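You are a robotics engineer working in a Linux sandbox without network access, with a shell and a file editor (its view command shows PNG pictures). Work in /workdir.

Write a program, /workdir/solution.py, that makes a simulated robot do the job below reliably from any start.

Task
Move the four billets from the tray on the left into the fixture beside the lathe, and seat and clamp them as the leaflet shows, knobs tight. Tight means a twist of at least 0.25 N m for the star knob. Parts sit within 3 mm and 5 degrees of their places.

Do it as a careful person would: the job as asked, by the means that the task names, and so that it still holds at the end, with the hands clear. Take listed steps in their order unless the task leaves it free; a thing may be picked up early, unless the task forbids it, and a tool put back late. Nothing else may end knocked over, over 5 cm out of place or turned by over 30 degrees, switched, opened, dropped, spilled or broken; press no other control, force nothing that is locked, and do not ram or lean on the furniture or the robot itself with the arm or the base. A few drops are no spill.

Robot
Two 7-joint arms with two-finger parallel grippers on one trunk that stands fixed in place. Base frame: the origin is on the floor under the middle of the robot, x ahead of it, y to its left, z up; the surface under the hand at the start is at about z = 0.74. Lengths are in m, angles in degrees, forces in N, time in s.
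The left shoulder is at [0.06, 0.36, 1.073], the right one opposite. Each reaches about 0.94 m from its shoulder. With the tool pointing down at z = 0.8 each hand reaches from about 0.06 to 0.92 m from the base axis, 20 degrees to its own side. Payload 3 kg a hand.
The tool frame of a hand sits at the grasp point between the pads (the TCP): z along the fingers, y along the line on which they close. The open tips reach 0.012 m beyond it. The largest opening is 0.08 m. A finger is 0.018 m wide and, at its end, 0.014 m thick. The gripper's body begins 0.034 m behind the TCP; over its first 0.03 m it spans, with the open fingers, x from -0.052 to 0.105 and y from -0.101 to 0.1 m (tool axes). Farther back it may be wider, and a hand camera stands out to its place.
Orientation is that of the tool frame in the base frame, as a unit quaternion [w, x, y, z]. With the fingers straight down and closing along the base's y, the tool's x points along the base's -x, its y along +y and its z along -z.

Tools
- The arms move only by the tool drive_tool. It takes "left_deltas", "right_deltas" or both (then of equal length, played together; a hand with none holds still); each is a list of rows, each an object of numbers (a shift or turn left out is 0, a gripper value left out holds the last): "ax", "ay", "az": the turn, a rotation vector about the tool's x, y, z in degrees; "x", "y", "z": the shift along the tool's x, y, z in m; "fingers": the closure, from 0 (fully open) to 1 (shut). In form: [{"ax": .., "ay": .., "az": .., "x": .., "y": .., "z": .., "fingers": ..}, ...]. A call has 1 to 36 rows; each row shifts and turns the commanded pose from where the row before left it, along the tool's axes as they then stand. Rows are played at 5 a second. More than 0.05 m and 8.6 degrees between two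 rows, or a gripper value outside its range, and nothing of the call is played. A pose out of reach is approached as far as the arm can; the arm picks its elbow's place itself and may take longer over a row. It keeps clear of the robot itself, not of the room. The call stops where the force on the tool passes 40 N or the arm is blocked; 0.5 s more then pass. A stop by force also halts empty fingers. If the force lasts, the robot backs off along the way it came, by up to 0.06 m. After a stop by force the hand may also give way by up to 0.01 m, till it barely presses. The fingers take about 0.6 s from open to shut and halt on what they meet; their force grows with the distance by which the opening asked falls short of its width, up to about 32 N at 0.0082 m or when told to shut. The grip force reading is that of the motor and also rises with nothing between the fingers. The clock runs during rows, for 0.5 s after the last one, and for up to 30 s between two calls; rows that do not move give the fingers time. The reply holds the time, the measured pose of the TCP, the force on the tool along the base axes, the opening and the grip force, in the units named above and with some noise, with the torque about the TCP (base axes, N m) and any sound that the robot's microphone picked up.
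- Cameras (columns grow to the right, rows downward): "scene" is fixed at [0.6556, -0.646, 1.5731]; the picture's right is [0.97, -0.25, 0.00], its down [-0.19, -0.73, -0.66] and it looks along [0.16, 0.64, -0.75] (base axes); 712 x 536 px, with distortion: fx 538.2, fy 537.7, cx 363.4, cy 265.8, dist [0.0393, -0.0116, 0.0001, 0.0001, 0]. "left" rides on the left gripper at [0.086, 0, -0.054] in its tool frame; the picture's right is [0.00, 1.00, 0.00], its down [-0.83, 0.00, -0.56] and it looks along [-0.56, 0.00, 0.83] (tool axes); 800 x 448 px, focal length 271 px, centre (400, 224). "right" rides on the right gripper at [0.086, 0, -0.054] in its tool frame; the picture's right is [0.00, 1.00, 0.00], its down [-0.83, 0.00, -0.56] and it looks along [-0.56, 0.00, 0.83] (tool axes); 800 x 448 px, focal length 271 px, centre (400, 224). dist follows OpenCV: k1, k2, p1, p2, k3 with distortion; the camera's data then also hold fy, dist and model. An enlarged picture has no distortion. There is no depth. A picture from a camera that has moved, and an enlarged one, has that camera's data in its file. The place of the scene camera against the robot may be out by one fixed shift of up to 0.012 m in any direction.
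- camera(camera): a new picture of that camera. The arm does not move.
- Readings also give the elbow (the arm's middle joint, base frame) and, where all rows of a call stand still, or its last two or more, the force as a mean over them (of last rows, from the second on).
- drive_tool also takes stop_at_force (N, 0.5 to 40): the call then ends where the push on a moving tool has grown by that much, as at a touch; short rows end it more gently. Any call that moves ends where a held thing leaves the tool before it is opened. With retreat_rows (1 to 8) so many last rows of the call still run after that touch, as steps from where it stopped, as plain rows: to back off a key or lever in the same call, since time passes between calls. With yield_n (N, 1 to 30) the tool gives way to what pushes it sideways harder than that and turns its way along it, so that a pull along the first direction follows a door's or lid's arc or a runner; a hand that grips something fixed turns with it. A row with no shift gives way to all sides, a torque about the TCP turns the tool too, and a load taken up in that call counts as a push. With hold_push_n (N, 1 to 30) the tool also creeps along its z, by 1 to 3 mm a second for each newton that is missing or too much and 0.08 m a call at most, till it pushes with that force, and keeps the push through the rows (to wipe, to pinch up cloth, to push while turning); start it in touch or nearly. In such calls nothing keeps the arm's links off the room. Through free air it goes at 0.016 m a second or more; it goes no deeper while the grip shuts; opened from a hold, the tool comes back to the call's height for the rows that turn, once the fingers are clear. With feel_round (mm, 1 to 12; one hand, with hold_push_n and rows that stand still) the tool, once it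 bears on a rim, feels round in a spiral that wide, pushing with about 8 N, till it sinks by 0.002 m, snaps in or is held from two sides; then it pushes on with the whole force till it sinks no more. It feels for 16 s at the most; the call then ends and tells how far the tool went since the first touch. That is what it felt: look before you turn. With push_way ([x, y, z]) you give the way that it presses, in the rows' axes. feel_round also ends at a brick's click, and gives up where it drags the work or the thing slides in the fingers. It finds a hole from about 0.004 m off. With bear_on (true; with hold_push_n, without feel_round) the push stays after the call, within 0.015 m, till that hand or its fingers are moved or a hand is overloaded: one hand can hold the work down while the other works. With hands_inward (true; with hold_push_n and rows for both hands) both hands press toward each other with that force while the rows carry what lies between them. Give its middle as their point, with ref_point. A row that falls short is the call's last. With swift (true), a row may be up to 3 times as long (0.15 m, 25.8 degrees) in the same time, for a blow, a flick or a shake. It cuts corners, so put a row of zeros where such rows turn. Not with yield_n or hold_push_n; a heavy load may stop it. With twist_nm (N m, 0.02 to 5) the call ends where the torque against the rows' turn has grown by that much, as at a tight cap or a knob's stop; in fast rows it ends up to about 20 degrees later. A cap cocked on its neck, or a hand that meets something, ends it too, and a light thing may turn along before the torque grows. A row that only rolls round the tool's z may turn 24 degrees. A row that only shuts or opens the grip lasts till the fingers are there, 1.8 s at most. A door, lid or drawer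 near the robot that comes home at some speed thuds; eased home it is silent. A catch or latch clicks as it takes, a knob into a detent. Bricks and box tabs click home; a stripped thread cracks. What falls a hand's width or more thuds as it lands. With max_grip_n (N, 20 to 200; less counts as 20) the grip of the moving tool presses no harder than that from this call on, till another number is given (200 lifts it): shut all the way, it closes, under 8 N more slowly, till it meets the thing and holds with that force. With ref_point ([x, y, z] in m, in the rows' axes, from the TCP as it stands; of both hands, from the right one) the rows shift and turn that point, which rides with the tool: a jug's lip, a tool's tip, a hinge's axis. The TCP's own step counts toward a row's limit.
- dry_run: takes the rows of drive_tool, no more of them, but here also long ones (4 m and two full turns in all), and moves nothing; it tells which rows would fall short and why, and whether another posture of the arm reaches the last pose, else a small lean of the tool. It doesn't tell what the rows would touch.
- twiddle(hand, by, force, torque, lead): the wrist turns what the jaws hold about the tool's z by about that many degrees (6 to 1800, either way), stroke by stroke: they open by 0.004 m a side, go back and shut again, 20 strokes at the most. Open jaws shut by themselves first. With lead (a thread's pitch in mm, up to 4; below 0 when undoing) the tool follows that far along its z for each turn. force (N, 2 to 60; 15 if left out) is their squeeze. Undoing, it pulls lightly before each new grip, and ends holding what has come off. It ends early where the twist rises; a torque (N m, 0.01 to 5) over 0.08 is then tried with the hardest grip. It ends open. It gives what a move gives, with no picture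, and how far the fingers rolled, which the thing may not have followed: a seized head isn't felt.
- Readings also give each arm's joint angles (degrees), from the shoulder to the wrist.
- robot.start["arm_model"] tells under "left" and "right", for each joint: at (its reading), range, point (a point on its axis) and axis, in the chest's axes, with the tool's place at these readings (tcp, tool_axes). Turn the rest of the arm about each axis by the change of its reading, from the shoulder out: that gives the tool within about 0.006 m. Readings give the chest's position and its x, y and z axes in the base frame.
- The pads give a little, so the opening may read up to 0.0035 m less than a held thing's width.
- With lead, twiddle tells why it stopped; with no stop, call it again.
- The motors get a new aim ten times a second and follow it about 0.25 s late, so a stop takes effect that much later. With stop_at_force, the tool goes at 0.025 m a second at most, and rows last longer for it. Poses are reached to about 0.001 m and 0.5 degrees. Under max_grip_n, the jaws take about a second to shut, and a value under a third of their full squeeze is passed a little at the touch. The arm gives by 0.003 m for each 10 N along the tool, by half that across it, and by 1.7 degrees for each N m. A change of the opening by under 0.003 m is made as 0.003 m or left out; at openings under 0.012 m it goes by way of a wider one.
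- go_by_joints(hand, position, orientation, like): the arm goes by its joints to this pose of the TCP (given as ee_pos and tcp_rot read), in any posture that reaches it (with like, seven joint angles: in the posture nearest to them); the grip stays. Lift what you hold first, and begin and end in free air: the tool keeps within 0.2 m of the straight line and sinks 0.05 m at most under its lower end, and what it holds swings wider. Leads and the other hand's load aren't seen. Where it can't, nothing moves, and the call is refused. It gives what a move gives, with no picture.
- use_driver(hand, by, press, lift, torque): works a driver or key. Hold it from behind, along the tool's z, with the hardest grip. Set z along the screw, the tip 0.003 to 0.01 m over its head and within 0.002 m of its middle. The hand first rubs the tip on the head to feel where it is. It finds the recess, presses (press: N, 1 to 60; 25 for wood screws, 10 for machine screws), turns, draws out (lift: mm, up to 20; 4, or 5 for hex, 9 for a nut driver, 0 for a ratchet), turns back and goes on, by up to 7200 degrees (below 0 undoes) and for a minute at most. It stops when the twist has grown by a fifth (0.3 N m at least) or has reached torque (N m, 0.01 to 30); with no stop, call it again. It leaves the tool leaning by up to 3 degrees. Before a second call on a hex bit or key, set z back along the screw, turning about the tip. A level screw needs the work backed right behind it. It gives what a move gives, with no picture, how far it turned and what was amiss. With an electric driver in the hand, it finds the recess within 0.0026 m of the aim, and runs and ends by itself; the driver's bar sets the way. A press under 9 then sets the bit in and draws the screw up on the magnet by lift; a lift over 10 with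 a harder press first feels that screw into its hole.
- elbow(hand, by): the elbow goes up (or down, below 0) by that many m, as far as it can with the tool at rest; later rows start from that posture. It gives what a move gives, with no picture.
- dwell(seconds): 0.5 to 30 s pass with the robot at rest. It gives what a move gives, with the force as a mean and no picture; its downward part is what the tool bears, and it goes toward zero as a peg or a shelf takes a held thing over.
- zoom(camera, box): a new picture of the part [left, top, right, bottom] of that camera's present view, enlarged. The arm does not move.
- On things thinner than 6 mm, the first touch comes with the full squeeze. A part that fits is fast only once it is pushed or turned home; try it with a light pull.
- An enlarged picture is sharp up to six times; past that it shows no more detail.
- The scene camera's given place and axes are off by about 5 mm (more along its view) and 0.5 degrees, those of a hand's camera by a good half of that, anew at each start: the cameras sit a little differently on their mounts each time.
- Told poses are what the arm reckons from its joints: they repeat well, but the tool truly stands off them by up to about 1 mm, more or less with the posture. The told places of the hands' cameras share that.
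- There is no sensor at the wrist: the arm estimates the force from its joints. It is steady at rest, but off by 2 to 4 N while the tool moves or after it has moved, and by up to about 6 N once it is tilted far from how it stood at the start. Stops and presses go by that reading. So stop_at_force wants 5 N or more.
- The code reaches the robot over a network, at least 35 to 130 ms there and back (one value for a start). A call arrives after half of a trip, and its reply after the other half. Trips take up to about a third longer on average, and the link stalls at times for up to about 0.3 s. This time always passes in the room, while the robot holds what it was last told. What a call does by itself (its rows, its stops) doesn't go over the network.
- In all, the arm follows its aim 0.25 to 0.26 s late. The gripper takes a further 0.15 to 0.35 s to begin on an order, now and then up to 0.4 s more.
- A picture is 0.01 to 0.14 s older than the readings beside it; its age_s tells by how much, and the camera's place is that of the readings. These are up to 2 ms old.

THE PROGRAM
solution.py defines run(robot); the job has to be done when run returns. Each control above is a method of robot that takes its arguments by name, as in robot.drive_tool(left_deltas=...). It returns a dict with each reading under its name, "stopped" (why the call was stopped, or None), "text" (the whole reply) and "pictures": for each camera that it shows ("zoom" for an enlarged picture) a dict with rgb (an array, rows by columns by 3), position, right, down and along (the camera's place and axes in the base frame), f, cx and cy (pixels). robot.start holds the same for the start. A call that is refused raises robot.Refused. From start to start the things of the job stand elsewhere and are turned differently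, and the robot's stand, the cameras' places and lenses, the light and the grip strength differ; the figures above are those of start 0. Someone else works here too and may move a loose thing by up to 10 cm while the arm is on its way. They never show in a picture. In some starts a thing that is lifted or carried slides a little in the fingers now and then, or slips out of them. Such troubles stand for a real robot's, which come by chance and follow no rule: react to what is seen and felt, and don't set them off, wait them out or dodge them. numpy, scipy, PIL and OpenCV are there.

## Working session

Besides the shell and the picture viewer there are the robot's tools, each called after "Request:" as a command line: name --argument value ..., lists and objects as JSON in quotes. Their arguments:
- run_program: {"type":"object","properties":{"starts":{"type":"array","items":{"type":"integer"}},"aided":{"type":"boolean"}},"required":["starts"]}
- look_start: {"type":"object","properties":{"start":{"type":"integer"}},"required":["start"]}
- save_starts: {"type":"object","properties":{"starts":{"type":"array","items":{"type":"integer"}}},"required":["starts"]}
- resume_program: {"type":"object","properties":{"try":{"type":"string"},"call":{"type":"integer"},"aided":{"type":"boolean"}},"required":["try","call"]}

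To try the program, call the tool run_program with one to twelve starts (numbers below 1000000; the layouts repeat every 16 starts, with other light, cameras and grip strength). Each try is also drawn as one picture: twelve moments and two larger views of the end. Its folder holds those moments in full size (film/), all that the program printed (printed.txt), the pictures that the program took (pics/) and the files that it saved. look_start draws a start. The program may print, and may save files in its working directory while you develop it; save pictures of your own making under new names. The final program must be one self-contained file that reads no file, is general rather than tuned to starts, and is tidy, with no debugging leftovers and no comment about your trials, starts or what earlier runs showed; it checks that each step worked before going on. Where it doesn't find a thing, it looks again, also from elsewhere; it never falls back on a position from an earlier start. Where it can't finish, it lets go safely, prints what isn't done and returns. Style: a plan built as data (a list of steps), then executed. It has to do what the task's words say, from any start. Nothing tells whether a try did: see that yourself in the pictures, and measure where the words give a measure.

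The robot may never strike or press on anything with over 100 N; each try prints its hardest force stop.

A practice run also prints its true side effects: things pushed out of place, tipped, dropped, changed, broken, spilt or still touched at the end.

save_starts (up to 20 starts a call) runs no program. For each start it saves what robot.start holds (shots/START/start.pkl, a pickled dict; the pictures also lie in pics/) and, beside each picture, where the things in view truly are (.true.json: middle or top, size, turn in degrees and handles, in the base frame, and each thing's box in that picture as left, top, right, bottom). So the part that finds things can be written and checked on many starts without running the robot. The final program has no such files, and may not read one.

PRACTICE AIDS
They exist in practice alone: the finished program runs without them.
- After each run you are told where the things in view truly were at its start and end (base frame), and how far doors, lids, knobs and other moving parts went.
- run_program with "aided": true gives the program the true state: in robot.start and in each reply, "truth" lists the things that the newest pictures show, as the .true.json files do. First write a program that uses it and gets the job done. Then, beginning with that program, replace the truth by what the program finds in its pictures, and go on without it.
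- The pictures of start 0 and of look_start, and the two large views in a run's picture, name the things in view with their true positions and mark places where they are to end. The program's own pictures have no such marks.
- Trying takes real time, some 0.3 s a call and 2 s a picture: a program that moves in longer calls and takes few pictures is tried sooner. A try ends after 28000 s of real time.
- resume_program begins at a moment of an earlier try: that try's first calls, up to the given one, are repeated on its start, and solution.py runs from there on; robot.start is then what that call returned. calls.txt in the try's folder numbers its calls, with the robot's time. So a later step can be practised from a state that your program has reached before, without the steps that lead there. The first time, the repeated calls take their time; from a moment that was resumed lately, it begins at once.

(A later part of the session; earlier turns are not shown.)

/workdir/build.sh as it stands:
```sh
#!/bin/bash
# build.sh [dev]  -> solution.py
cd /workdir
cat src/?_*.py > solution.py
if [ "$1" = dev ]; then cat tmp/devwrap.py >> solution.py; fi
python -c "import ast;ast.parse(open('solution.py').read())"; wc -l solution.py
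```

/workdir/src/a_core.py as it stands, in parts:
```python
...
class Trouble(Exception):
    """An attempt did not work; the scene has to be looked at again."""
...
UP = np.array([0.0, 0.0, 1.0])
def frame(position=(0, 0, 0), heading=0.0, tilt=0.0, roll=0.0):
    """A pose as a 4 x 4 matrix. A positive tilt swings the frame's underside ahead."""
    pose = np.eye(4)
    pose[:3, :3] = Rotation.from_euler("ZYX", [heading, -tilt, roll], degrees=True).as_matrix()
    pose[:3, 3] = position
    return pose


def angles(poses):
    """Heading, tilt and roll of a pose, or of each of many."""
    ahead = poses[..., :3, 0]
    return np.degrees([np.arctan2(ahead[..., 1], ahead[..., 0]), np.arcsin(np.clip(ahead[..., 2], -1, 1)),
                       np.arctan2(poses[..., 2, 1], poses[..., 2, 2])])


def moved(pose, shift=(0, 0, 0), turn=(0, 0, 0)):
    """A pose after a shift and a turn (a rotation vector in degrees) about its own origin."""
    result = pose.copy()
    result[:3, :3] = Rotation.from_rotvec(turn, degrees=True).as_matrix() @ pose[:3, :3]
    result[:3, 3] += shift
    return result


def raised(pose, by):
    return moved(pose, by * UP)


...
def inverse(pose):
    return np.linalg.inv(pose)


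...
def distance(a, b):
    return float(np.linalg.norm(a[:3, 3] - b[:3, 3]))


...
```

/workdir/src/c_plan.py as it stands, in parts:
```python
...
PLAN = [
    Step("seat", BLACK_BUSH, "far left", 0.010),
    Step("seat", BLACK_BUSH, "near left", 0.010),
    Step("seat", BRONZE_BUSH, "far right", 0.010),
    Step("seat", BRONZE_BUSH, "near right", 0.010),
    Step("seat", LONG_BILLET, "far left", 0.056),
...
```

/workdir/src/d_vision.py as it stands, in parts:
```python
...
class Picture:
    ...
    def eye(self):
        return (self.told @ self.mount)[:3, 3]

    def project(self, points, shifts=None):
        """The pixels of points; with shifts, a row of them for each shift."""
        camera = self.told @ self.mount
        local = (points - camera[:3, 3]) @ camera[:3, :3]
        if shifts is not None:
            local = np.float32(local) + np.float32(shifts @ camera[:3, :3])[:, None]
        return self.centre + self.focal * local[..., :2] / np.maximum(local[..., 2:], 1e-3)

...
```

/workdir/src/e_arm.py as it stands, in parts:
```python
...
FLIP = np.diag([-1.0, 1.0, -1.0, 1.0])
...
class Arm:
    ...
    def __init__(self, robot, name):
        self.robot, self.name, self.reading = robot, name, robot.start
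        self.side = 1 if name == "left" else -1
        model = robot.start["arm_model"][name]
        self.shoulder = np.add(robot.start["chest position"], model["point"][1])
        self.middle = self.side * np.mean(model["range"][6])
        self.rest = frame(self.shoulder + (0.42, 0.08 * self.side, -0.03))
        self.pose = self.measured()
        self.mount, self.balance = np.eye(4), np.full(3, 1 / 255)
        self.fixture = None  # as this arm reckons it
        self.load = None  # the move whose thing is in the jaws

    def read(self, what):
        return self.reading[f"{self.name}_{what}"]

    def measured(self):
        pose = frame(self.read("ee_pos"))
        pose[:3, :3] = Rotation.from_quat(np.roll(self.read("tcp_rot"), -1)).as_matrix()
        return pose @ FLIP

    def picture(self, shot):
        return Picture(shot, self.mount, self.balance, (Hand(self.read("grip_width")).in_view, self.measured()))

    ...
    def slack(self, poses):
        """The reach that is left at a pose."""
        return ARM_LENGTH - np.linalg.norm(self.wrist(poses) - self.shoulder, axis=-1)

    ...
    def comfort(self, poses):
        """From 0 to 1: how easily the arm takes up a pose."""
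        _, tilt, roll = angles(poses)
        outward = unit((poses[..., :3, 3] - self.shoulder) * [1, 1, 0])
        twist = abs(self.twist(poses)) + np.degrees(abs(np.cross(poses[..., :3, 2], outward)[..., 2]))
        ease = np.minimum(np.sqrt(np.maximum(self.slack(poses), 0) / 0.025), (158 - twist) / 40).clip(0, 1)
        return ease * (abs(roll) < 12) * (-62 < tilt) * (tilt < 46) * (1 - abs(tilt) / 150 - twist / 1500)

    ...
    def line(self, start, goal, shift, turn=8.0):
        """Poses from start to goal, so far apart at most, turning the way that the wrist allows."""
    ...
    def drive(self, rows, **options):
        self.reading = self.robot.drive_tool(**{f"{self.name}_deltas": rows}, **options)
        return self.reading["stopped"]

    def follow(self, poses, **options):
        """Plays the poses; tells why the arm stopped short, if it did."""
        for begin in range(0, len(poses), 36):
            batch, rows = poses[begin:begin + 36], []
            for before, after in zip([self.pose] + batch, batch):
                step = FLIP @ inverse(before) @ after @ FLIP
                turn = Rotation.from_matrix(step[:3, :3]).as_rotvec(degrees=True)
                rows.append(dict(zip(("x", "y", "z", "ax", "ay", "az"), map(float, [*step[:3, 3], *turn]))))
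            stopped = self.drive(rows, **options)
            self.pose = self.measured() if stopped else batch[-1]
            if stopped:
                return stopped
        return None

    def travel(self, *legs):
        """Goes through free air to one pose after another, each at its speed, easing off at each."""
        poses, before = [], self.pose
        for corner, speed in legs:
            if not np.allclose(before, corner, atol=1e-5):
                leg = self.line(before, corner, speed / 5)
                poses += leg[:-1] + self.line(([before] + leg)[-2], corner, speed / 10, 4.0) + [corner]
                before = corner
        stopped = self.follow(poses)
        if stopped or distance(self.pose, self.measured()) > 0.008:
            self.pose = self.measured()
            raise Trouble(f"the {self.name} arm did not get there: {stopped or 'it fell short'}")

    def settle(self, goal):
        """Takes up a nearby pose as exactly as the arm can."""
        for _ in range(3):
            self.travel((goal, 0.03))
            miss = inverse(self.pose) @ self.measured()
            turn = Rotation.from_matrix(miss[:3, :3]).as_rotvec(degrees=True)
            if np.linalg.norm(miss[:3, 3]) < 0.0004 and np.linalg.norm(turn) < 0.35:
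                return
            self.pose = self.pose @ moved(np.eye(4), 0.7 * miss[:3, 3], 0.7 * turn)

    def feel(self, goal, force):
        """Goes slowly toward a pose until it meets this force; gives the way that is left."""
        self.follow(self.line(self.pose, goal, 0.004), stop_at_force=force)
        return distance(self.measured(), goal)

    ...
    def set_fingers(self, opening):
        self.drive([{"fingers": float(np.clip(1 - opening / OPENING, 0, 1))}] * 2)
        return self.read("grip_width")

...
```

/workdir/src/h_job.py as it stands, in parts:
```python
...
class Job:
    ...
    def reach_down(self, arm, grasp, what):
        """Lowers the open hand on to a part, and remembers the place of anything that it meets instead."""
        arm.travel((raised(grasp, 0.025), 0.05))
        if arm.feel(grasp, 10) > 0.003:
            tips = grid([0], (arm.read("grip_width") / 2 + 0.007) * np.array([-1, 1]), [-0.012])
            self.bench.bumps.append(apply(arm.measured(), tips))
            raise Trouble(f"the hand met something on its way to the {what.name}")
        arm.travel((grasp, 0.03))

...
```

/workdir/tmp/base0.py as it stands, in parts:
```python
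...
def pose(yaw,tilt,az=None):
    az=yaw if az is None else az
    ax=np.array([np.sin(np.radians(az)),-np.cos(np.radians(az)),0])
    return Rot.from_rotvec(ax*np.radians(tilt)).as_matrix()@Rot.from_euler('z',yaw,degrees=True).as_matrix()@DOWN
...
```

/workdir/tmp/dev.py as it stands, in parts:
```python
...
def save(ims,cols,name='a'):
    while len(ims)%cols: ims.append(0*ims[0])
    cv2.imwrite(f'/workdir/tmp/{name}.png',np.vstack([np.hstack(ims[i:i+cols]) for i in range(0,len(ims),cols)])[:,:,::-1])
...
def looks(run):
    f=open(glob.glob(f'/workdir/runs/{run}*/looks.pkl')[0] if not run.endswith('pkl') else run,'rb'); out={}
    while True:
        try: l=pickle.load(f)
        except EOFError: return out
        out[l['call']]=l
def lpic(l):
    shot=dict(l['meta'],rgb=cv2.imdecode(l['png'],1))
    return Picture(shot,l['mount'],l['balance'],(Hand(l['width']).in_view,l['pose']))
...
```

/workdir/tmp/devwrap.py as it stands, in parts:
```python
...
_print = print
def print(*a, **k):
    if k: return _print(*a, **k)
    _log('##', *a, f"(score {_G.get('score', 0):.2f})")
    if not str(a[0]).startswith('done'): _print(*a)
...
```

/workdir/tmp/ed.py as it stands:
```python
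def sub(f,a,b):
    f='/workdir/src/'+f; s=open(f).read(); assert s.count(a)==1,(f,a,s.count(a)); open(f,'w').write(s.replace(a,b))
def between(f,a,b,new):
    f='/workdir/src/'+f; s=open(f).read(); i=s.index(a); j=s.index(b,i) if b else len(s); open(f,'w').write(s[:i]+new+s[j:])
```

```bash
cd /workdir; grep -A200 "done: seat the far right bronze" runs/023_start49/trace.txt | grep -v "star knob \[\|strap clamp \[" | cut -c1-190 | head -150
```

```text
[98 200s 215r] ## done: seat the far right bronze seat bush (score 0.80)
[98 200s 216r] MOVE left bronze seat bush relay 0.05 w52 lean 0>0 pick [890.9  95.  769.6] [ 0. 34.  0.] sl 9 put [611.7 -98.9 771.3] [-75.  34.   0.] sl 149
[102 215s 225r]   on 0.77 [890.9  95.7 767.5] [0. 0. 0.] err [-0.1 -0.3 -0.5] ttilt 0
[104 219s 227r]   feel 10 left [ 0.7 -0.2  1.8] F [ 1.4 -0.4  2. ]
[105 221s 229r]   took True 0.0515 29.7
[106 222s 231r]    stop drive_tool stopped in row 5 (left hand): the held thing left the tool; the commanded pose is now the measured one
[106 222s 231r] ## seat the near right bronze seat bush: the left arm did not get there: stopped in row 5 (left hand): the held thing left the tool; the commanded pose is now the measured on
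[113 238s 243r] stock True missing []
[113 238s 243r]       short brass billet [666.9 328.8 805.6] [0. 0. 0.]
[113 238s 243r]       short brass billet [784.  361.9 806.8] [0. 0. 0.]
[113 238s 243r]       long aluminium billet [742.1 286.7 820.1] [0. 0. 0.]
[113 238s 243r]       long aluminium billet [709.1 403.9 819.4] [0. 0. 0.]
[113 238s 243r]       bronze seat bush [891.6  94.  767. ] [0. 0. 0.]
[113 238s 244r] MOVE left bronze seat bush relay 0.04 w52 lean 0>0 pick [891.6  94.  769. ] [ 0. 34.  0.] sl 8 put [611.7 -98.9 771.3] [-75.  34.   0.] sl 149
[116 247s 250r]   on 0.77 [891.6  94.8 767.8] [0. 0. 0.] err [-0.4 -0.2 -0.2] ttilt 0
[118 250s 253r]   feel 10 left [ 0.  -0.1  0.3] F [0.4 1.  0.9]
[119 252s 254r]   took True 0.051 29.9
[122 261s 270r]   hold 0.76 loc [-0.4  0.1  0.9] shift [-0.5 -0.5  1.1] turn [ 0.3 -2.5 -0.2] err [-0.1 -0.2  1.2] ttilt 0
[128 267s 277r]   ease True probes 0 left [ 0.6 -0.2  0.4] cmd [0. 0. 0.]
[130 270s 279r] MOVE right bronze seat bush final 0.56 w52 lean 0>0 pick [611.7 -98.9 769.3] [90. -0. -0.] sl 188 put [ 732.6 -101.   786. ] [44.9  0.   0. ] sl 82
[134 285s 290r]   on 0.90 [612.9 -98.8 768.5] [90. -0. -0.] err [-0.1  0.2  0.5] ttilt 0
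[136 289s 292r]   feel 10 left [-0.2  0.4 -0.5] F [ 1.  -1.8 -2.1]
[137 291s 294r]   took True 0.0515 30.0
[139 295s 303r]   hold 0.76 loc [0.1 0.4 1. ] shift [-0.4 -0.   0.6] turn [0. 0. 0.] err [ 0.9 -0.5  0.4] ttilt 0
[149 303s 314r]   ease True probes 0 left [-0.1 -0.3  0.1] cmd [0. 0. 0.]
[152 307s 317r]   on 0.88 [ 732.7 -101.2  780.7] [45.  -0.   0.1] err [ 0.6 -1.2  0.7] ttilt 0
[152 307s 317r]   is_at True [ 0.1 -0.2  0.7] [45.  -0.   0.1]
[152 307s 317r] ## done: seat the near right bronze seat bush (score 0.88)
[152 307s 318r] MOVE left long aluminium billet final 0.51 w36 lean 0>0 pick [709.1 403.9 811.4] [-15.  22.   0.] sl 214 put [827.8  -1.  818.3] [-15.2  22.    0. ] sl 23
[156 319s 328r]   on 0.75 [708.2 403.8 819.5] [-15.  -0.   0.] err [-0.8 -0.2  1. ] ttilt 0
[158 323s 330r]   feel 10 left [ 0.7 -0.8  1.6] F [-0.1 -0.2  2. ]
[159 324s 332r]   took True 0.0353 30.2
[161 331s 344r]   hold 0.77 loc [-0.4  0.3  0.7] shift [-1.2 -0.8 -2. ] turn [ 0.5 -0.1 -0.2] err [-1.  -0.9  0.4] ttilt 1
[177 344s 363r]   ease True probes 0 left [-0.5 -0.7  0.4] cmd [0. 0. 0.]
[180 348s 368r]   on 0.76 [827.1  -1.6 826.5] [-15.1  -0.3   0.4] err [-1.  -0.3  0. ] ttilt 0
[180 348s 368r]   is_at True [-0.7 -0.6  1.2] [-15.   -0.3   0.4]
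[180 348s 368r] ## done: seat the far left long aluminium billet (score 0.76)
[180 348s 368r] MOVE left long aluminium billet final 0.82 w36 lean 0>0 pick [742.1 286.7 812.1] [-75.   0.   0.] sl 119 put [731.8  -0.7 818.3] [-45.2   0.    0. ] sl 43
[183 352s 374r]   on 0.76 [742.  286.7 819. ] [-75.   0.   0.] err [-1.  -0.3  0.5] ttilt 0
[185 356s 376r]   feel 10 left [-0.8  0.5 -0.5] F [ 0.7 -0.5  0.8]
[186 358s 378r]   took True 0.0358 29.6
[188 362s 385r]   hold 0.76 loc [-0.1 -0.2  0.9] shift [-0.5 -0.2  0.8] turn [0.3 0.  0. ] err [-0.1 -0.3  0.3] ttilt 0
[203 375s 401r]   ease True probes 0 left [-0.3 -0.4  0.1] cmd [0. 0. 0.]
[206 378s 403r]   on 0.74 [730.9  -1.1 827. ] [-45.2  -0.5   0.2] err [-1.2  0.2  0.5] ttilt 0
[206 378s 403r]   is_at True [-0.9 -0.4  1.7] [-45.   -0.5   0.2]
[206 378s 403r] ## done: seat the near left long aluminium billet (score 0.74)
[206 378s 404r] MOVE left short brass billet relay 0.2 w30 lean 0>0 pick [666.9 328.8 797.6] [-75.   0.   0.] sl 195 put [611.7 -98.9 795.3] [-90.   0.   0.] sl 86
[209 384s 408r]   on 0.85 [666.9 327.9 805.6] [-75.   0.   0.] err [-0.1 -1.1 -0.4] ttilt 0
[211 387s 410r]   feel 10 left [-0.6 -0.3  0.3] F [-0.2 -0.2  0.1]
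[212 389s 411r]   took True 0.03 30.1
[213 392s 414r]    stop drive_tool stopped in row 10 (left hand): the held thing left the tool; the commanded pose is now the measured one
[213 392s 414r] ## seat the far right short brass billet: the left arm did not get there: stopped in row 10 (left hand): the held thing left the tool; the commanded pose is now the measured 
[220 408s 428r] stock True missing []
[220 408s 428r]       short brass billet [784.  361.9 806.8] [0. 0. 0.]
[220 408s 428r]       short brass billet [631.1  67.  754. ] [  99.3   88.1 -104.1]
[220 408s 429r] MOVE left short brass billet relay 0.2 w30 lean 0>0 pick [784.  361.9 798.8] [-15.   0.   0.] sl 80 put [611.7 -98.9 795.3] [-90.   0.   0.] sl 86
[223 418s 435r]   on 0.81 [784.2 362.2 805.8] [-15.   0.   0.] err [-0.8 -0.8 -0.2] ttilt 0
[225 421s 437r]   feel 10 left [ 0.4  0.5 -0. ] F [-0.5  0.2  0.3]
[226 423s 438r]   took True 0.0297 29.8
[228 430s 447r]   hold 0.82 loc [0. 0. 0.] shift [ 1.  -0.2  0.2] turn [ 0.1  0.1 -0. ] err [-0.8 -1.   0. ] ttilt 0
[234 436s 452r]   ease True probes 0 left [ 0.1 -0.2 -0.1] cmd [0. 0. 0.]
[236 439s 455r] MOVE right short brass billet final 0.69 w30 lean 0>0 pick [611.7 -98.9 793.3] [75. 10.  0.] sl 212 put [ 828.6 -101.1  806. ] [-0.1 10.   0. ] sl 25
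[240 453s 462r]   on 0.91 [612.7 -98.  802.7] [75. -0.  0.] err [ 0.7 -1.   0.7] ttilt 0
[242 457s 464r]   feel 10 left [1.2 0.1 1.2] F [-0.4 -1.6  0.6]
[243 458s 465r]   took True 0.0297 29.9
[245 465s 473r]   hold 0.83 loc [-0.9  0.2  1.3] shift [-0.  -0.4 -1.1] turn [ 0. -0. -0.] err [ 0.5 -0.8  0.8] ttilt 0
[261 478s 485r]   ease True probes 0 left [ 1.  -0.1 -0.1] cmd [0. 0. 0.]
[264 481s 487r]   on 0.78 [ 828.6 -101.4  814.9] [-0.1 -0.4 -0.1] err [-0.6 -0.4  1.9] ttilt 0
[264 481s 487r]   is_at True [ 0.  -0.2  2. ] [-0.  -0.4 -0.1]
[264 481s 487r] ## done: seat the far right short brass billet (score 0.78)
[264 481s 541r] MOVE left short brass billet relay 0.01 w30 lean 90>90 pick [662.   64.4 754.3] [-4.8  0.5 -0. ] sl 128 put [611.7 -98.9 756.3] [-90.   0.   0.] sl 80
[268 525s 561r]   on 0.73 [631.2  67.6 754.6] [-169.9   89.9  164.9] err [-0.9 -1.1 -0.3] ttilt 90
[270 529s 563r]   feel 10 left [ 0.5  0.1 -0.9] F [0.3 0.2 1. ]
[271 531s 564r]   took True 0.0294 29.9
[273 538s 573r]   hold 0.81 loc [0. 0. 0.] shift [-0.8 -0.1  0.7] turn [ 0.  -0.1 -0.1] err [-0.5 -0.4  0. ] ttilt 90
[279 544s 579r]   ease True probes 0 left [-0.4 -1.1 -0.1] cmd [0. 0. 0.]
[281 547s 654r] MOVE left short brass billet relay 0.01 w30 lean 90>90 pick [ 611.7 -121.9  754.3] [-90.  -0.   0.] sl 65 put [ 611.7 -121.9  756.3] [-90.  -0.   0.] sl 66
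[284 580s 668r]   on 0.72 [ 611.1 -130.4  755.3] [178.3 -82.  -91.4] err [ 0.3 -0.4  0.4] ttilt 90
[286 583s 670r]   feel 10 left [-0.2 -0.9 -0.4] F [0.  0.1 0.1]
[287 585s 671r]   took True 0.0294 30.1
[289 587s 674r]   hold 0.79 loc [0. 0. 0.] shift [-0.2 -0.1 -0.3] turn [-0.  -0.3  0.1] err [-0.7 -0.5 -0.5] ttilt 90
[295 593s 680r]   ease True probes 0 left [0.  0.1 0.2] cmd [0. 0. 0.]
[297 596s 761r] MOVE left short brass billet relay 0.01 w30 lean 90>90 pick [ 611.7 -121.9  754.3] [-90.  -0.  -0.] sl 65 put [ 611.7 -121.9  756.3] [-90.  -0.   0.] sl 66
[300 629s 780r]   on 0.74 [ 611.2 -129.4  753.8] [  0.5 -85.9  90.5] err [-0.7 -0.4 -1.2] ttilt 90
[302 633s 781r]   feel 10 left [-0.3  0.4 -0.3] F [ 0.3  0.4 -1.7]
[303 634s 783r]   took True 0.0294 30.2
[305 637s 786r]   hold 0.80 loc [0. 0. 0.] shift [ 0.  -0.1  1.5] turn [ 0.  -0.2 -0.1] err [-0.6 -0.3  0.1] ttilt 90
[311 643s 794r]   ease True probes 0 left [-0.2  0.1 -0.3] cmd [0. 0. 0.]
[313 646s 871r] MOVE left short brass billet relay 0.01 w30 lean 90>90 pick [ 611.7 -121.9  754.3] [-90.  -0.  -0.] sl 65 put [ 611.7 -121.9  756.3] [-90.  -0.   0.] sl 66
[316 679s 883r]   on 0.74 [ 611.8 -129.6  754.7] [179.3 -82.1 -90.2] err [ 0.1 -0.6 -0.3] ttilt 90
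[318 682s 885r]   feel 10 left [ 0.3 -0.2 -0.9] F [0.9 0.9 0.4]
[319 684s 886r]   took True 0.0294 30.1
[321 686s 889r]   hold 0.80 loc [0. 0. 0.] shift [-0.3 -0.   0.8] turn [-0.  -0.1  0.1] err [-0.7 -0.3  0.3] ttilt 90
[327 692s 894r]   ease True probes 0 left [-0.2 -0.2  0.4] cmd [0. 0. 0.]
[329 695s 973r] MOVE left short brass billet relay 0.01 w30 lean 90>90 pick [ 611.7 -121.9  754.3] [-90.  -0.  -0.] sl 65 put [ 611.7 -121.9  756.3] [-90.  -0.   0.] sl 66
[332 727s 985r]   on 0.73 [ 611.3 -130.2  755.6] [177.3 -86.  -92.6] err [-0.7 -0.2  0.7] ttilt 90
[334 731s 987r]   feel 10 left [-0.6 -0.4  0.3] F [-0.3  0.9 -0.1]
[335 732s 988r]   took True 0.0294 30.6
[337 735s 993r]   hold 0.79 loc [0. 0. 0.] shift [ 0.   0.1 -1. ] turn [ 0.  -0.1 -0.4] err [-0.4 -0.2  0.1] ttilt 90
[341 739s 998r]   ease True probes 0 left [-0.1 -0.1  0.5] cmd [0. 0. 0.]
[343 742s 1072r] MOVE left short brass billet relay 0.01 w30 lean 90>90 pick [ 611.7 -121.9  754.3] [-90.  -0.  -0.] sl 65 put [ 611.7 -121.9  756.3] [-90.  -0.   0.] sl 66
[346 774s 1087r]   on 0.72 [ 611.8 -130.   755.5] [  0.8 -82.   90.8] err [-0.2 -0.   0.5] ttilt 90
[348 778s 1089r]   feel 10 left [-0.2 -0.3 -0.7] F [-0.1  0.   0.4]
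[349 780s 1090r]   took True 0.0294 29.9
[351 782s 1093r]   hold 0.79 loc [0. 0. 0.] shift [ 0.4 -0.6 -1.4] turn [-0.   0.5 -0.2] err [-0.8 -0.4 -0.1] ttilt 90
[357 788s 1098r]   ease True probes 0 left [ 0.6 -0.4  0.2] cmd [0. 0. 0.]
[359 791s 1170r] MOVE left short brass billet relay 0.01 w30 lean 90>90 pick [ 611.7 -121.9  754.3] [-90.  -0.  -0.] sl 65 put [ 611.7 -121.9  756.3] [-90.  -0.   0.] sl 66
[362 824s 1184r]   on 0.72 [ 612.6 -129.   755.3] [  0.7 -82.   90.9] err [-0.3 -0.   0.4] ttilt 90
[364 828s 1186r]   feel 10 left [ 0.1 -0.3 -0.1] F [0.4 0.1 0.2]
[365 830s 1188r]   took True 0.0294 30.1
[367 832s 1191r]   hold 0.80 loc [0. 0. 0.] shift [ 0.5 -0.1 -0.5] turn [ 0.  -0.4 -0. ] err [-0.3 -0.7  0.4] ttilt 90
[373 838s 1198r]   ease True probes 0 left [-0.2  0.2  0.4] cmd [0. 0. 0.]
[375 841s 1275r] MOVE left short brass billet relay 0.01 w30 lean 90>90 pick [ 611.7 -121.9  754.3] [-90.  -0.  -0.] sl 65 put [ 611.7 -121.9  756.3] [-90.  -0.   0.] sl 66
[378 874s 1287r]   on 0.72 [ 611.7 -129.   755.2] [  0.4 -82.2  90.7] err [-0.1 -0.   0.2] ttilt 90
[380 878s 1288r]   feel 10 left [-0.2 -0.2 -0. ] F [ 0.6 -0.7  0.1]
[381 879s 1289r]   took True 0.0294 30.3
[383 881s 1292r]   hold 0.80 loc [0. 0. 0.] shift [-0.  -0.  -0.5] turn [ 0.  -0.  -0.3] err [ 0.2 -0.4 -0.5] ttilt 90
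[389 887s 1297r]   ease True probes 0 left [ 0.4 -0.1 -0.1] cmd [0. 0. 0.]
[391 890s 1371r] MOVE left short brass billet relay 0.01 w30 lean 90>90 pick [ 611.7 -121.9  754.3] [-90.  -0.  -0.] sl 65 put [ 611.7 -121.9  756.3] [-90.  -0.   0.] sl 66
[394 923s 1382r]   on 0.72 [ 611.3 -129.6  755.3] [176.7 -85.3 -93.2] err [-0.7  0.4  0.5] ttilt 90
[396 927s 1384r]   feel 10 left [-0.2  0.2 -0.5] F [-0.2 -0.3  0. ]
[397 928s 1385r]   took True 0.0294 29.6
[399 931s 1388r]   hold 0.81 loc [0. 0. 0.] shift [ 0.3 -0.2 -0.1] turn [ 0.  -0.2 -0.3] err [-0.1 -0.1  0.7] ttilt 90
[405 936s 1392r]   ease True probes 0 left [-0.3 -0.2 -0.3] cmd [0. 0. 0.]
[407 940s 1474r] MOVE left short brass billet relay 0.01 w30 lean 90>90 pick [ 611.7 -121.9  754.3] [-90.  -0.  -0.] sl 65 put [ 611.7 -121.9  756.3] [-90.  -0.   0.] sl 66
[410 972s 1487r]   on 0.73 [ 611.4 -129.7  754.9] [  0.9 -82.   90.8] err [-0.6 -0.7 -0. ] ttilt 90
[412 976s 1489r]   feel 10 left [-0.2  0.  -0.4] F [ 0.6 -0.5  0.3]
[413 977s 1490r]   took True 0.0294 30.2
[415 980s 1493r]   hold 0.79 loc [0. 0. 0.] shift [ 0.6 -0.5 -0.4] turn [-0.   0.3 -0.4] err [-0.2 -0.2 -0.3] ttilt 90
[421 985s 1498r]   ease True probes 0 left [-0.4  0.8  0.2] cmd [0. 0. 0.]
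[423 989s 1500r] ## Stopping: could not seat the near right short brass billet (score 0.79)
[423 989s 1500r] ## Not done: seat the near right short brass billet; seat the left strap clamp; seat the right strap clamp; seat the left star knob; tighten the left star knob; seat the rig
```

View /workdir/runs/023_start49/film.png

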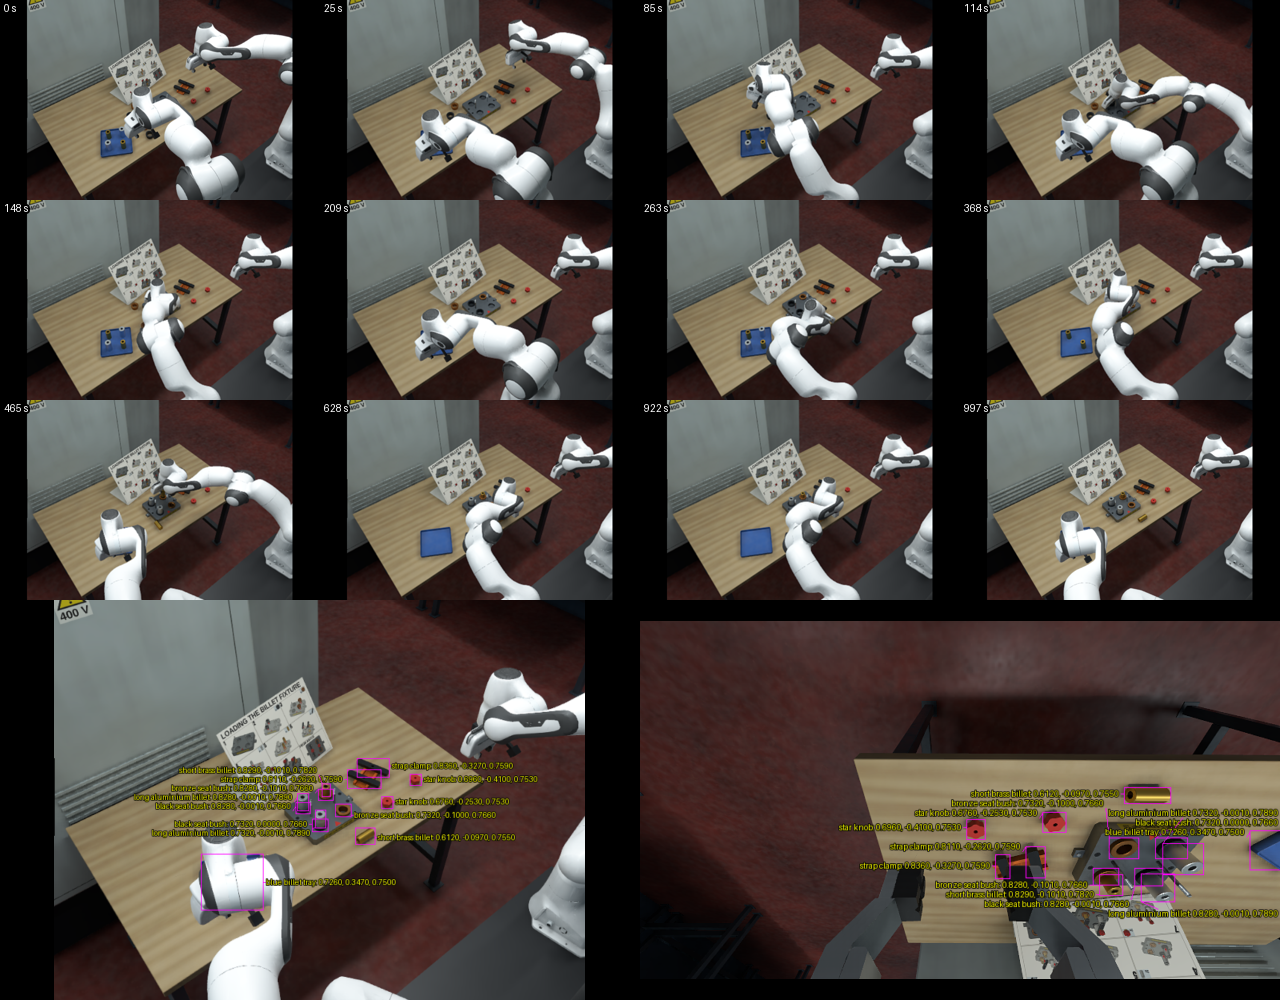

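```bash
cd /workdir; cat tmp/v1.py; cat > tmp/v4.py <<'EOF'
exec(open('/workdir/tmp/dev.py').read())
L=looks('023_start49')
print([c for c in L if 213<c<290])
ims=[]
for c in [c for c in L if 213<c<222]+[268,273,284]:
    l=L[c]; p=lpic(l)
    t=[t for t in l['truth'] if t['name']=='short brass billet' and t['tilt']>45]
    if not t: continue
    u=p.project(np.array(t[0]['centre']))
    im=cv2.imdecode(l['png'],1)
    w=int(271*0.06/np.linalg.norm(p.eye-t[0]['centre']))
    im=cv2.getRectSubPix(im,(2*w,2*w),(float(u[0]),float(u[1])))
    ims.append(cv2.resize(im,(400,400),interpolation=cv2.INTER_CUBIC)); print(c,l['pose'][:3,3],t[0]['centre'])
save(ims,3)
EOF
python tmp/v4.py
```

```text
exec(open('/workdir/tmp/dev.py').read())
L=looks(sys.argv[1]); ims=[]
for c in map(int,sys.argv[2:]):
    l=L[c]; p=lpic(l); items=[]
    if l['load']: items=[(PN[l['load'][0]].shape,l['pose']@l['load'][1],[])]
    else: items=[(PN[n].shape,q,[]) for n,q,s in l['things'] or []]
    im=draw(p,items); im=cv2.resize(im,(800,448)); cv2.putText(im,str(c),(5,20),0,.7,(255,255,0),2); ims.append(im)
save(ims,2)
[218, 220, 223, 228, 240, 245, 264, 268, 273, 284, 289]
218 [0.6  0.16 0.99] [0.663, 0.066, 0.755]
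220 [0.58 0.22 0.93] [0.663, 0.066, 0.755]
268 [0.66 0.06 0.8 ] [0.663, 0.066, 0.755]
273 [ 0.61 -0.1   0.77] [0.612, -0.097, 0.768]
284 [ 0.61 -0.12  0.8 ] [0.611, -0.099, 0.755]
```

View /workdir/tmp/a.png

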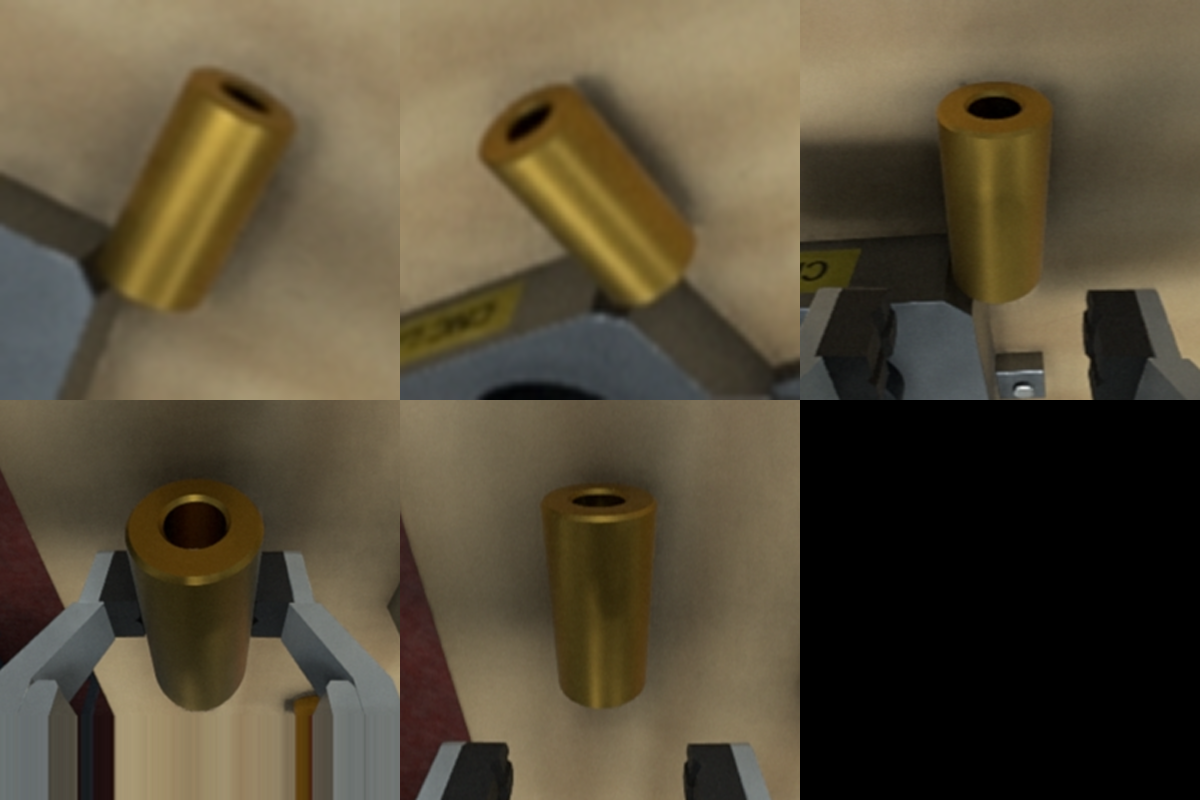

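```bash
cd /workdir; python - <<'EOF'
exec(open('/workdir/tmp/ed.py').read())
sub('e_arm.py','''        self.pose = self.measured()
        self.mount, self.balance''','''        self.pose, self.trim = self.measured(), np.eye(4)  # the motors aim at the pose, corrected by the trim
        self.mount, self.balance''')
sub('e_arm.py','''    def picture(self, shot):''','''    def start_afresh(self):
        self.pose, self.trim = self.measured(), np.eye(4)

    def picture(self, shot):''')
between('e_arm.py','    def follow(self','    def feel(self','''    def follow(self, poses, **options):
        """Plays the poses; tells why the arm stopped short, if it did."""
        tool = self.trim @ FLIP
        for begin in range(0, len(poses), 36):
            batch, rows = poses[begin:begin + 36], []
            for before, after in zip([self.pose] + batch, batch):
                step = inverse(before @ tool) @ after @ tool
                rows.append(dict(zip(("x", "y", "z", "ax", "ay", "az"), map(float, [*step[:3, 3], *turn_of(step)]))))
            if stopped := self.drive(rows, **options):
                self.start_afresh()
                return stopped
            self.pose = batch[-1]
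        return None

    def travel(self, *legs):
        """Goes through free air to one pose after another, each at its speed, easing off at each."""
        for legs in (legs, legs[-1:]):
            poses, before = [], self.pose
            for corner, speed in legs:
                if not np.allclose(before, corner, atol=1e-5):
                    leg = self.line(before, corner, speed / 5)
                    poses += leg[:-1] + self.line(([before] + leg)[-2], corner, speed / 10, 4.0) + [corner]
                    before = corner
            if stopped := self.follow(poses):
                raise Trouble(f"the {self.name} arm {stopped}")
            if distance(self.pose, self.measured()) < 0.004:
                return
            self.start_afresh()
        raise Trouble(f"the {self.name} arm fell short")

    def settle(self, goal):
        """Takes up a nearby pose as exactly as the arm can."""
        for _ in range(3):
            self.travel((goal, 0.04))
            miss = inverse(self.pose) @ self.measured()
            if np.linalg.norm(miss[:3, 3]) < 0.0004 and np.linalg.norm(turn_of(miss)) < 0.35:
                return
            correction = moved(np.eye(4), 0.7 * miss[:3, 3], 0.7 * turn_of(miss))
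            self.pose, self.trim = self.pose @ correction, inverse(correction) @ self.trim

''')
sub('a_core.py','''def raised(pose, by):''','''def turn_of(pose):
    return Rotation.from_matrix(pose[:3, :3]).as_rotvec(degrees=True)


def raised(pose, by):''')
sub('h_job.py','''        arm.travel((raised(grasp, 0.025), 0.05))
        if arm.feel''','''        arm.settle(raised(grasp, 0.025))
        if arm.feel''')
EOF
cat > tmp/e2.py <<'EOF'
def experiment(job):
    R=job.arms[0]; step=PLAN[11]
    np.set_printoptions(precision=2)
    def rep(tag,goal):
        m=R.measured()
        _print(tag,((m[:3,3]-goal[:3,3])*1000).round(1),f"h{angles(m)[0]:.1f}",'w',R.read('grip_width'),'F',np.array(R.read('contact_force')),'M',np.array(R.read('moment')),'t',R.reading['time'])
    seat=step.seat(R.fixture); at=seat[:3,3]-0.006*UP
    begin=frame(at,90,12); end=frame(at-0.0005*UP,-30,12)
    _print('slack',R.slack(begin),R.slack(end),R.comfort(begin),R.comfort(end))
    R.set_fingers(0.052)
    R.settle(raised(begin,.03)); R.feel(begin,10); rep('down',begin)
    for k in range(24):
        R.travel((begin,0.1)); 
        R.set_fingers(0)
        if k%4==0: rep('shut',begin)
        s=R.follow(R.line(begin,end,0.01),twist_nm=0.15); rep(f'turned {k}',end)
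        if s: _print(s[:110])
        R.set_fingers(0.050)
        if s: break
    for k in range(3):
        R.travel((begin,0.1)); 
        R.reading=job.robot.dwell(seconds=.6); rep('open',begin)
        R.set_fingers(0); rep('shut',begin)
        s=R.follow(R.line(begin,frame(at,30,12),0.01,2),twist_nm=0.4); rep('slow',begin); _print(s and s[:110])
        R.reading=job.robot.dwell(seconds=.6); rep('held',begin)
        R.set_fingers(0.050); rep('open',begin)
    R.travel((raised(R.pose,.05),.05))
    raise SystemExit
EOF
python tmp/mkres.py 023_start48 330 tmp/e2.py
```

```text
1324 solution.py
```

Request:
resume_program --try "023_start48" --call 330

```text
start 48: the program ran to its end; ended at 595 s after 27 calls; force stops 0; side effects: none; picture: runs/025_start48/film.png
truly, at the start (base frame, m): black seat bush middle [0.667, 0.09, 0.754], turned -76.0 degrees; long aluminium billet middle [0.754, 0.39, 0.781], turned -77.0 degrees; black seat bush middle [0.815, 0.157, 0.754], turned -118.0 degrees; long aluminium billet middle [0.858, 0.326, 0.781], turned -77.0 degrees; strap clamp middle [0.82, -0.298, 0.759], turned -77.0 degrees; bronze seat bush middle [0.721, 0.197, 0.754], turned -86.0 degrees; short brass billet middle [0.774, 0.306, 0.775], turned -77.0 degrees; bronze seat bush middle [0.917, 0.168, 0.754], turned -96.0 degrees; short brass billet middle [0.838, 0.41, 0.775], turned -77.0 degrees; strap clamp middle [0.836, -0.367, 0.759], turned -77.0 degrees; star knob middle [0.63, -0.232, 0.753], turned -57.0 degrees; star knob middle [0.765, -0.219, 0.753], turned -89.0 degrees; blue billet tray middle [0.806, 0.358, 0.75], turned -77.0 degrees; strap rest middle [0.828, -0.333, 0.748], turned -77.0 degrees
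truly, at the end (base frame, m): black seat bush middle [0.828, 0.0, 0.766], turned -11.0 degrees; long aluminium billet middle [0.828, 0.0, 0.789], turned -75.0 degrees; black seat bush middle [0.732, 0.0, 0.766], turned -148.0 degrees; long aluminium billet middle [0.733, 0.0, 0.789], turned -107.0 degrees; strap clamp middle [0.78, -0.1, 0.817], turned -90.0 degrees; bronze seat bush middle [0.828, -0.1, 0.766], turned -176.0 degrees; short brass billet middle [0.828, -0.1, 0.782], turned -167.0 degrees; bronze seat bush middle [0.732, -0.1, 0.766], turned -96.0 degrees; short brass billet middle [0.733, -0.101, 0.782], turned -121.0 degrees; strap clamp middle [0.78, -0.001, 0.83], turned -90.0 degrees; star knob middle [0.63, -0.232, 0.753], turned -57.0 degrees; star knob middle [0.78, 0.0, 0.86], turned -9.0 degrees; billet fixture leaflet middle [1.126, 0.07, 0.873], turned -83.0 degrees; strap rest middle [0.828, -0.333, 0.748], turned -77.0 degrees; blue billet tray middle [0.806, 0.358, 0.75], turned -77.0 degrees
slack 0.019650284140051877 0.02398551292535067 0.7984476258098817 0.8283332478390197
down [-0.2 -0.7 -0.3] h90.2 w 0.0524 F [-0.8  0.3  2.6] M [ 0.02 -0.17  0.08] t 538.8
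shut [-0.6 -0.7 -0.2] h90.2 w 0.0373 F [0.3 0.2 2.5] M [ 0.02 -0.03  0.11] t 540.7
turned 0 [-1.3  0.  -0.1] h-20.4 w 0.0373 F [-0.4  1.3  3.1] M [0.01 0.04 0.08] t 545.1
stopped in row 15 (right hand): the torque grew by the amount asked; the commanded pose is now the measured on
open [ 0.4 -0.5 -0. ] h89.9 w 0.0503 F [-1.1 -0.6  2.2] M [ 0.13 -0.13  0.17] t 551.4
shut [-0.6 -0.1 -0. ] h89.9 w 0.0381 F [-2.5 -0.2  2.2] M [ 0.1  -0.04  0.17] t 552.9
slow [-0.5 -0.1 -0.2] h29.6 w 0.0381 F [-3.7 -0.8  2.3] M [-0.04 -0.07  0.09] t 559.5
None
held [-0.5 -0.1 -0.2] h29.6 w 0.0381 F [-3.5 -0.4  1.9] M [-0.05 -0.09  0.08] t 560.8
open [ 0.8 -0.4 -0.4] h29.7 w 0.05 F [-0.6  1.2  0.8] M [-0.15 -0.06  0.09] t 562.1
open [ 0.3 -0.5 -0.4] h89.9 w 0.05 F [ 0.5 -0.4  2.8] M [-0.03  0.03  0.05] t 565.8
shut [-0.6 -0.2 -0.4] h90.0 w 0.038 F [-3.6  0.3  3. ] M [-0.09  0.03  0.08] t 567.7
slow [-0.7 -0.1 -0.6] h29.6 w 0.038 F [-5.9 -0.4  2.4] M [ 0.04 -0.03  0.13] t 575.1
None
held [-0.7 -0.1 -0.6] h29.6 w 0.038 F [-4.7  0.5  1.9] M [0.06 0.08 0.12] t 576.3
open [ 0.2  0.  -0.5] h29.7 w 0.05 F [-1.7 -0.9  1.1] M [ 0.1  -0.23  0.2 ] t 577.6
open [ 0.3 -0.4 -0.2] h89.6 w 0.05 F [-0.8 -0.4  1.4] M [ 0.06 -0.12  0.04] t 581.3
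shut [-0.8 -0.5 -0.4] h89.5 w 0.038 F [-1.9 -2.8  1.7] M [0.07 0.12 0.06] t 583.2
slow [-1.  -0.2 -0.7] h29.6 w 0.038 F [-4.9 -1.2  2.7] M [-0.15  0.06  0.12] t 590.1
None
held [-1.  -0.2 -0.7] h29.6 w 0.038 F [-3.6 -1.4  2. ] M [-0.15  0.08  0.13] t 591.3
open [-1.  -0.3 -0.7] h29.6 w 0.05 F [ 0.2 -0.3  1.8] M [-0.14  0.1   0.11] t 593.1
calls 27 pics 0 sim 595s real 444s
```

```bash
cd /workdir; cat > tmp/e2.py <<'EOF'
def experiment(job):
    R=job.arms[0]; step=PLAN[11]
    np.set_printoptions(precision=2)
    def rep(tag,goal):
        m=R.measured()
        _print(tag,f"h{angles(m)[0]:.1f}",'w',R.read('grip_width'),'F',np.array(R.read('contact_force')).round(),'Mz',R.read('moment')[2],'t',R.reading['time'])
    seat=step.seat(R.fixture); at=seat[:3,3]-0.006*UP
    begin=frame(at,90,12); end=frame(at-0.0005*UP,-30,12)
    R.set_fingers(0.052)
    R.settle(raised(begin,.03)); R.feel(begin,10); rep('down',begin)
    for k in range(24):
        R.travel((begin,0.1)); 
        R.set_fingers(0); m0=R.read('moment')[2]
        s=R.follow(R.line(begin,end,0.01),twist_nm=0.45)
        if s or k>14: rep(f'turned {k} {m0}',end)
        else: _print(f"{m0}>{R.read('moment')[2]}",end=' ')
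        if s: _print(s[:70])
        R.set_fingers(0.050)
        if s: rep('open',end); break
    for k in range(3):
        R.travel((begin,0.1)); 
        R.set_fingers(0); rep('shut',begin)
        s=R.follow(R.line(begin,frame(at,30,12),0.01,2),twist_nm=0.45); rep('slow',begin); _print(s and s[:70])
        R.set_fingers(0.050); rep('open',begin)
    R.travel((begin,0.1)); 
    R.set_fingers(0); rep('shut',begin)
    for k in range(12):
        R.follow(R.line(R.pose,frame(at,85-5*k,12),0.01,2)); rep('over',begin)
    R.set_fingers(0.050); rep('open',begin)
    R.travel((raised(R.pose,.05),.05))
    raise SystemExit
EOF
python tmp/mkres.py 023_start48 330 tmp/e2.py
```

```text
1324 solution.py
```

Request:
resume_program --try "023_start48" --call 330

```text
start 48: the program ran to its end; ended at 788 s after 108 calls; force stops 0; side effects: none; picture: runs/026_start48/film.png
truly, at the start (base frame, m): black seat bush middle [0.667, 0.09, 0.754], turned -76.0 degrees; long aluminium billet middle [0.754, 0.39, 0.781], turned -77.0 degrees; black seat bush middle [0.815, 0.157, 0.754], turned -118.0 degrees; long aluminium billet middle [0.858, 0.326, 0.781], turned -77.0 degrees; strap clamp middle [0.82, -0.298, 0.759], turned -77.0 degrees; bronze seat bush middle [0.721, 0.197, 0.754], turned -86.0 degrees; short brass billet middle [0.774, 0.306, 0.775], turned -77.0 degrees; bronze seat bush middle [0.917, 0.168, 0.754], turned -96.0 degrees; short brass billet middle [0.838, 0.41, 0.775], turned -77.0 degrees; strap clamp middle [0.836, -0.367, 0.759], turned -77.0 degrees; star knob middle [0.63, -0.232, 0.753], turned -57.0 degrees; star knob middle [0.765, -0.219, 0.753], turned -89.0 degrees; blue billet tray middle [0.806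, 0.358, 0.75], turned -77.0 degrees; strap rest middle [0.828, -0.333, 0.748], turned -77.0 degrees
truly, at the end (base frame, m): black seat bush middle [0.828, 0.0, 0.766], turned -11.0 degrees; long aluminium billet middle [0.828, 0.0, 0.789], turned -75.0 degrees; black seat bush middle [0.732, 0.0, 0.766], turned -148.0 degrees; long aluminium billet middle [0.733, 0.0, 0.789], turned -107.0 degrees; strap clamp middle [0.78, -0.1, 0.817], turned -90.0 degrees; bronze seat bush middle [0.828, -0.1, 0.766], turned -176.0 degrees; short brass billet middle [0.828, -0.1, 0.782], turned -167.0 degrees; bronze seat bush middle [0.732, -0.1, 0.766], turned -96.0 degrees; short brass billet middle [0.733, -0.101, 0.782], turned -121.0 degrees; strap clamp middle [0.78, -0.001, 0.83], turned -90.0 degrees; star knob middle [0.63, -0.232, 0.753], turned -57.0 degrees; star knob middle [0.78, 0.0, 0.854], turned -129.0 degrees; billet fixture leaflet middle [1.126, 0.07, 0.873], turned -83.0 degrees; strap rest middle [0.828, -0.333, 0.748], turned -77.0 degrees; blue billet tray middle [0.806, 0.358, 0.75], turned -77.0 degrees
down h90.3 w 0.0524 F [0. 0. 3.] Mz 0.09 t 538.8
0.09>0.04 0.25>0.12 0.02>0.09 0.12>0.21 -0.04>0.08 0.03>0.09 0.11>-0.05 0.15>0.01 0.2>0.23 0.17>0.08 0.05>0.09 0.16>0.07 0.04>-0.05 0.09>0.17 -0.05>0.07 turned 15 0.08 h-29.7 w 0.0374 F [9. 8. 2.] Mz -0.03 t 712.4
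turned 16 -0.1 h-29.6 w 0.0374 F [7. 6. 3.] Mz 0.1 t 725.5
turned 17 -0.05 h-29.5 w 0.0374 F [11.  8.  3.] Mz 0.19 t 737.8
turned 18 0.14 h54.5 w 0.0374 F [-6. -1.  4.] Mz 0.2 t 747.1
stopped in row 6 (right hand): the torque grew by the amount asked; th
open h54.5 w 0.0504 F [0. 1. 2.] Mz 0.04 t 748.9
shut h90.8 w 0.0381 F [7. 4. 1.] Mz 0.02 t 752.2
slow h89.0 w 0.0378 F [-3. -0.  1.] Mz -0.38 t 753.2
stopped in row 3 (right hand): the torque grew by the amount asked; th
open h89.0 w 0.0498 F [-0.  1.  1.] Mz 0.05 t 755.0
shut h90.7 w 0.0381 F [-12.  -5.   3.] Mz -0.06 t 757.4
slow h89.0 w 0.0378 F [3. 3. 1.] Mz -0.37 t 758.4
stopped in row 3 (right hand): the torque grew by the amount asked; th
open h89.8 w 0.0498 F [-0. -0.  2.] Mz 0.16 t 759.8
shut h90.5 w 0.038 F [-10.  -2.   6.] Mz 0.14 t 762.6
slow h86.2 w 0.0374 F [4. 4. 2.] Mz -0.24 t 764.2
stopped in row 4 (right hand): the torque grew by the amount asked; th
open h86.2 w 0.0504 F [-0.  2.  2.] Mz 0.05 t 766.0
shut h90.0 w 0.038 F [-9. -5.  6.] Mz 0.05 t 769.3
over h86.2 w 0.0374 F [-11.  -7.   4.] Mz 0.48 t 770.4
over h81.4 w 0.0374 F [-6. -6.  2.] Mz 0.83 t 771.6
over h76.3 w 0.0374 F [-10.  -6.   5.] Mz 0.99 t 772.8
over h71.6 w 0.0374 F [-5. -4.  1.] Mz 0.65 t 773.9
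over h67.0 w 0.038 F [-4. -3.  2.] Mz 0.73 t 775.1
over h61.6 w 0.0384 F [-5. -1.  2.] Mz 1.09 t 776.3
over h56.2 w 0.0386 F [-8. -2.  3.] Mz 0.61 t 777.4
over h51.1 w 0.0384 F [-4. -2.  1.] Mz 0.46 t 778.6
over h45.8 w 0.038 F [-2.  1.  2.] Mz 0.57 t 779.8
over h41.1 w 0.0374 F [-5. -1.  2.] Mz 0.8 t 780.9
over h36.9 w 0.0374 F [-3. -2.  3.] Mz 1.3 t 782.2
over h32.1 w 0.0378 F [-6. -2.  1.] Mz 1.07 t 783.4
open h32.3 w 0.0497 F [-1. -0.  1.] Mz 0.11 t 785.6
calls 108 pics 0 sim 788s real 252s
```

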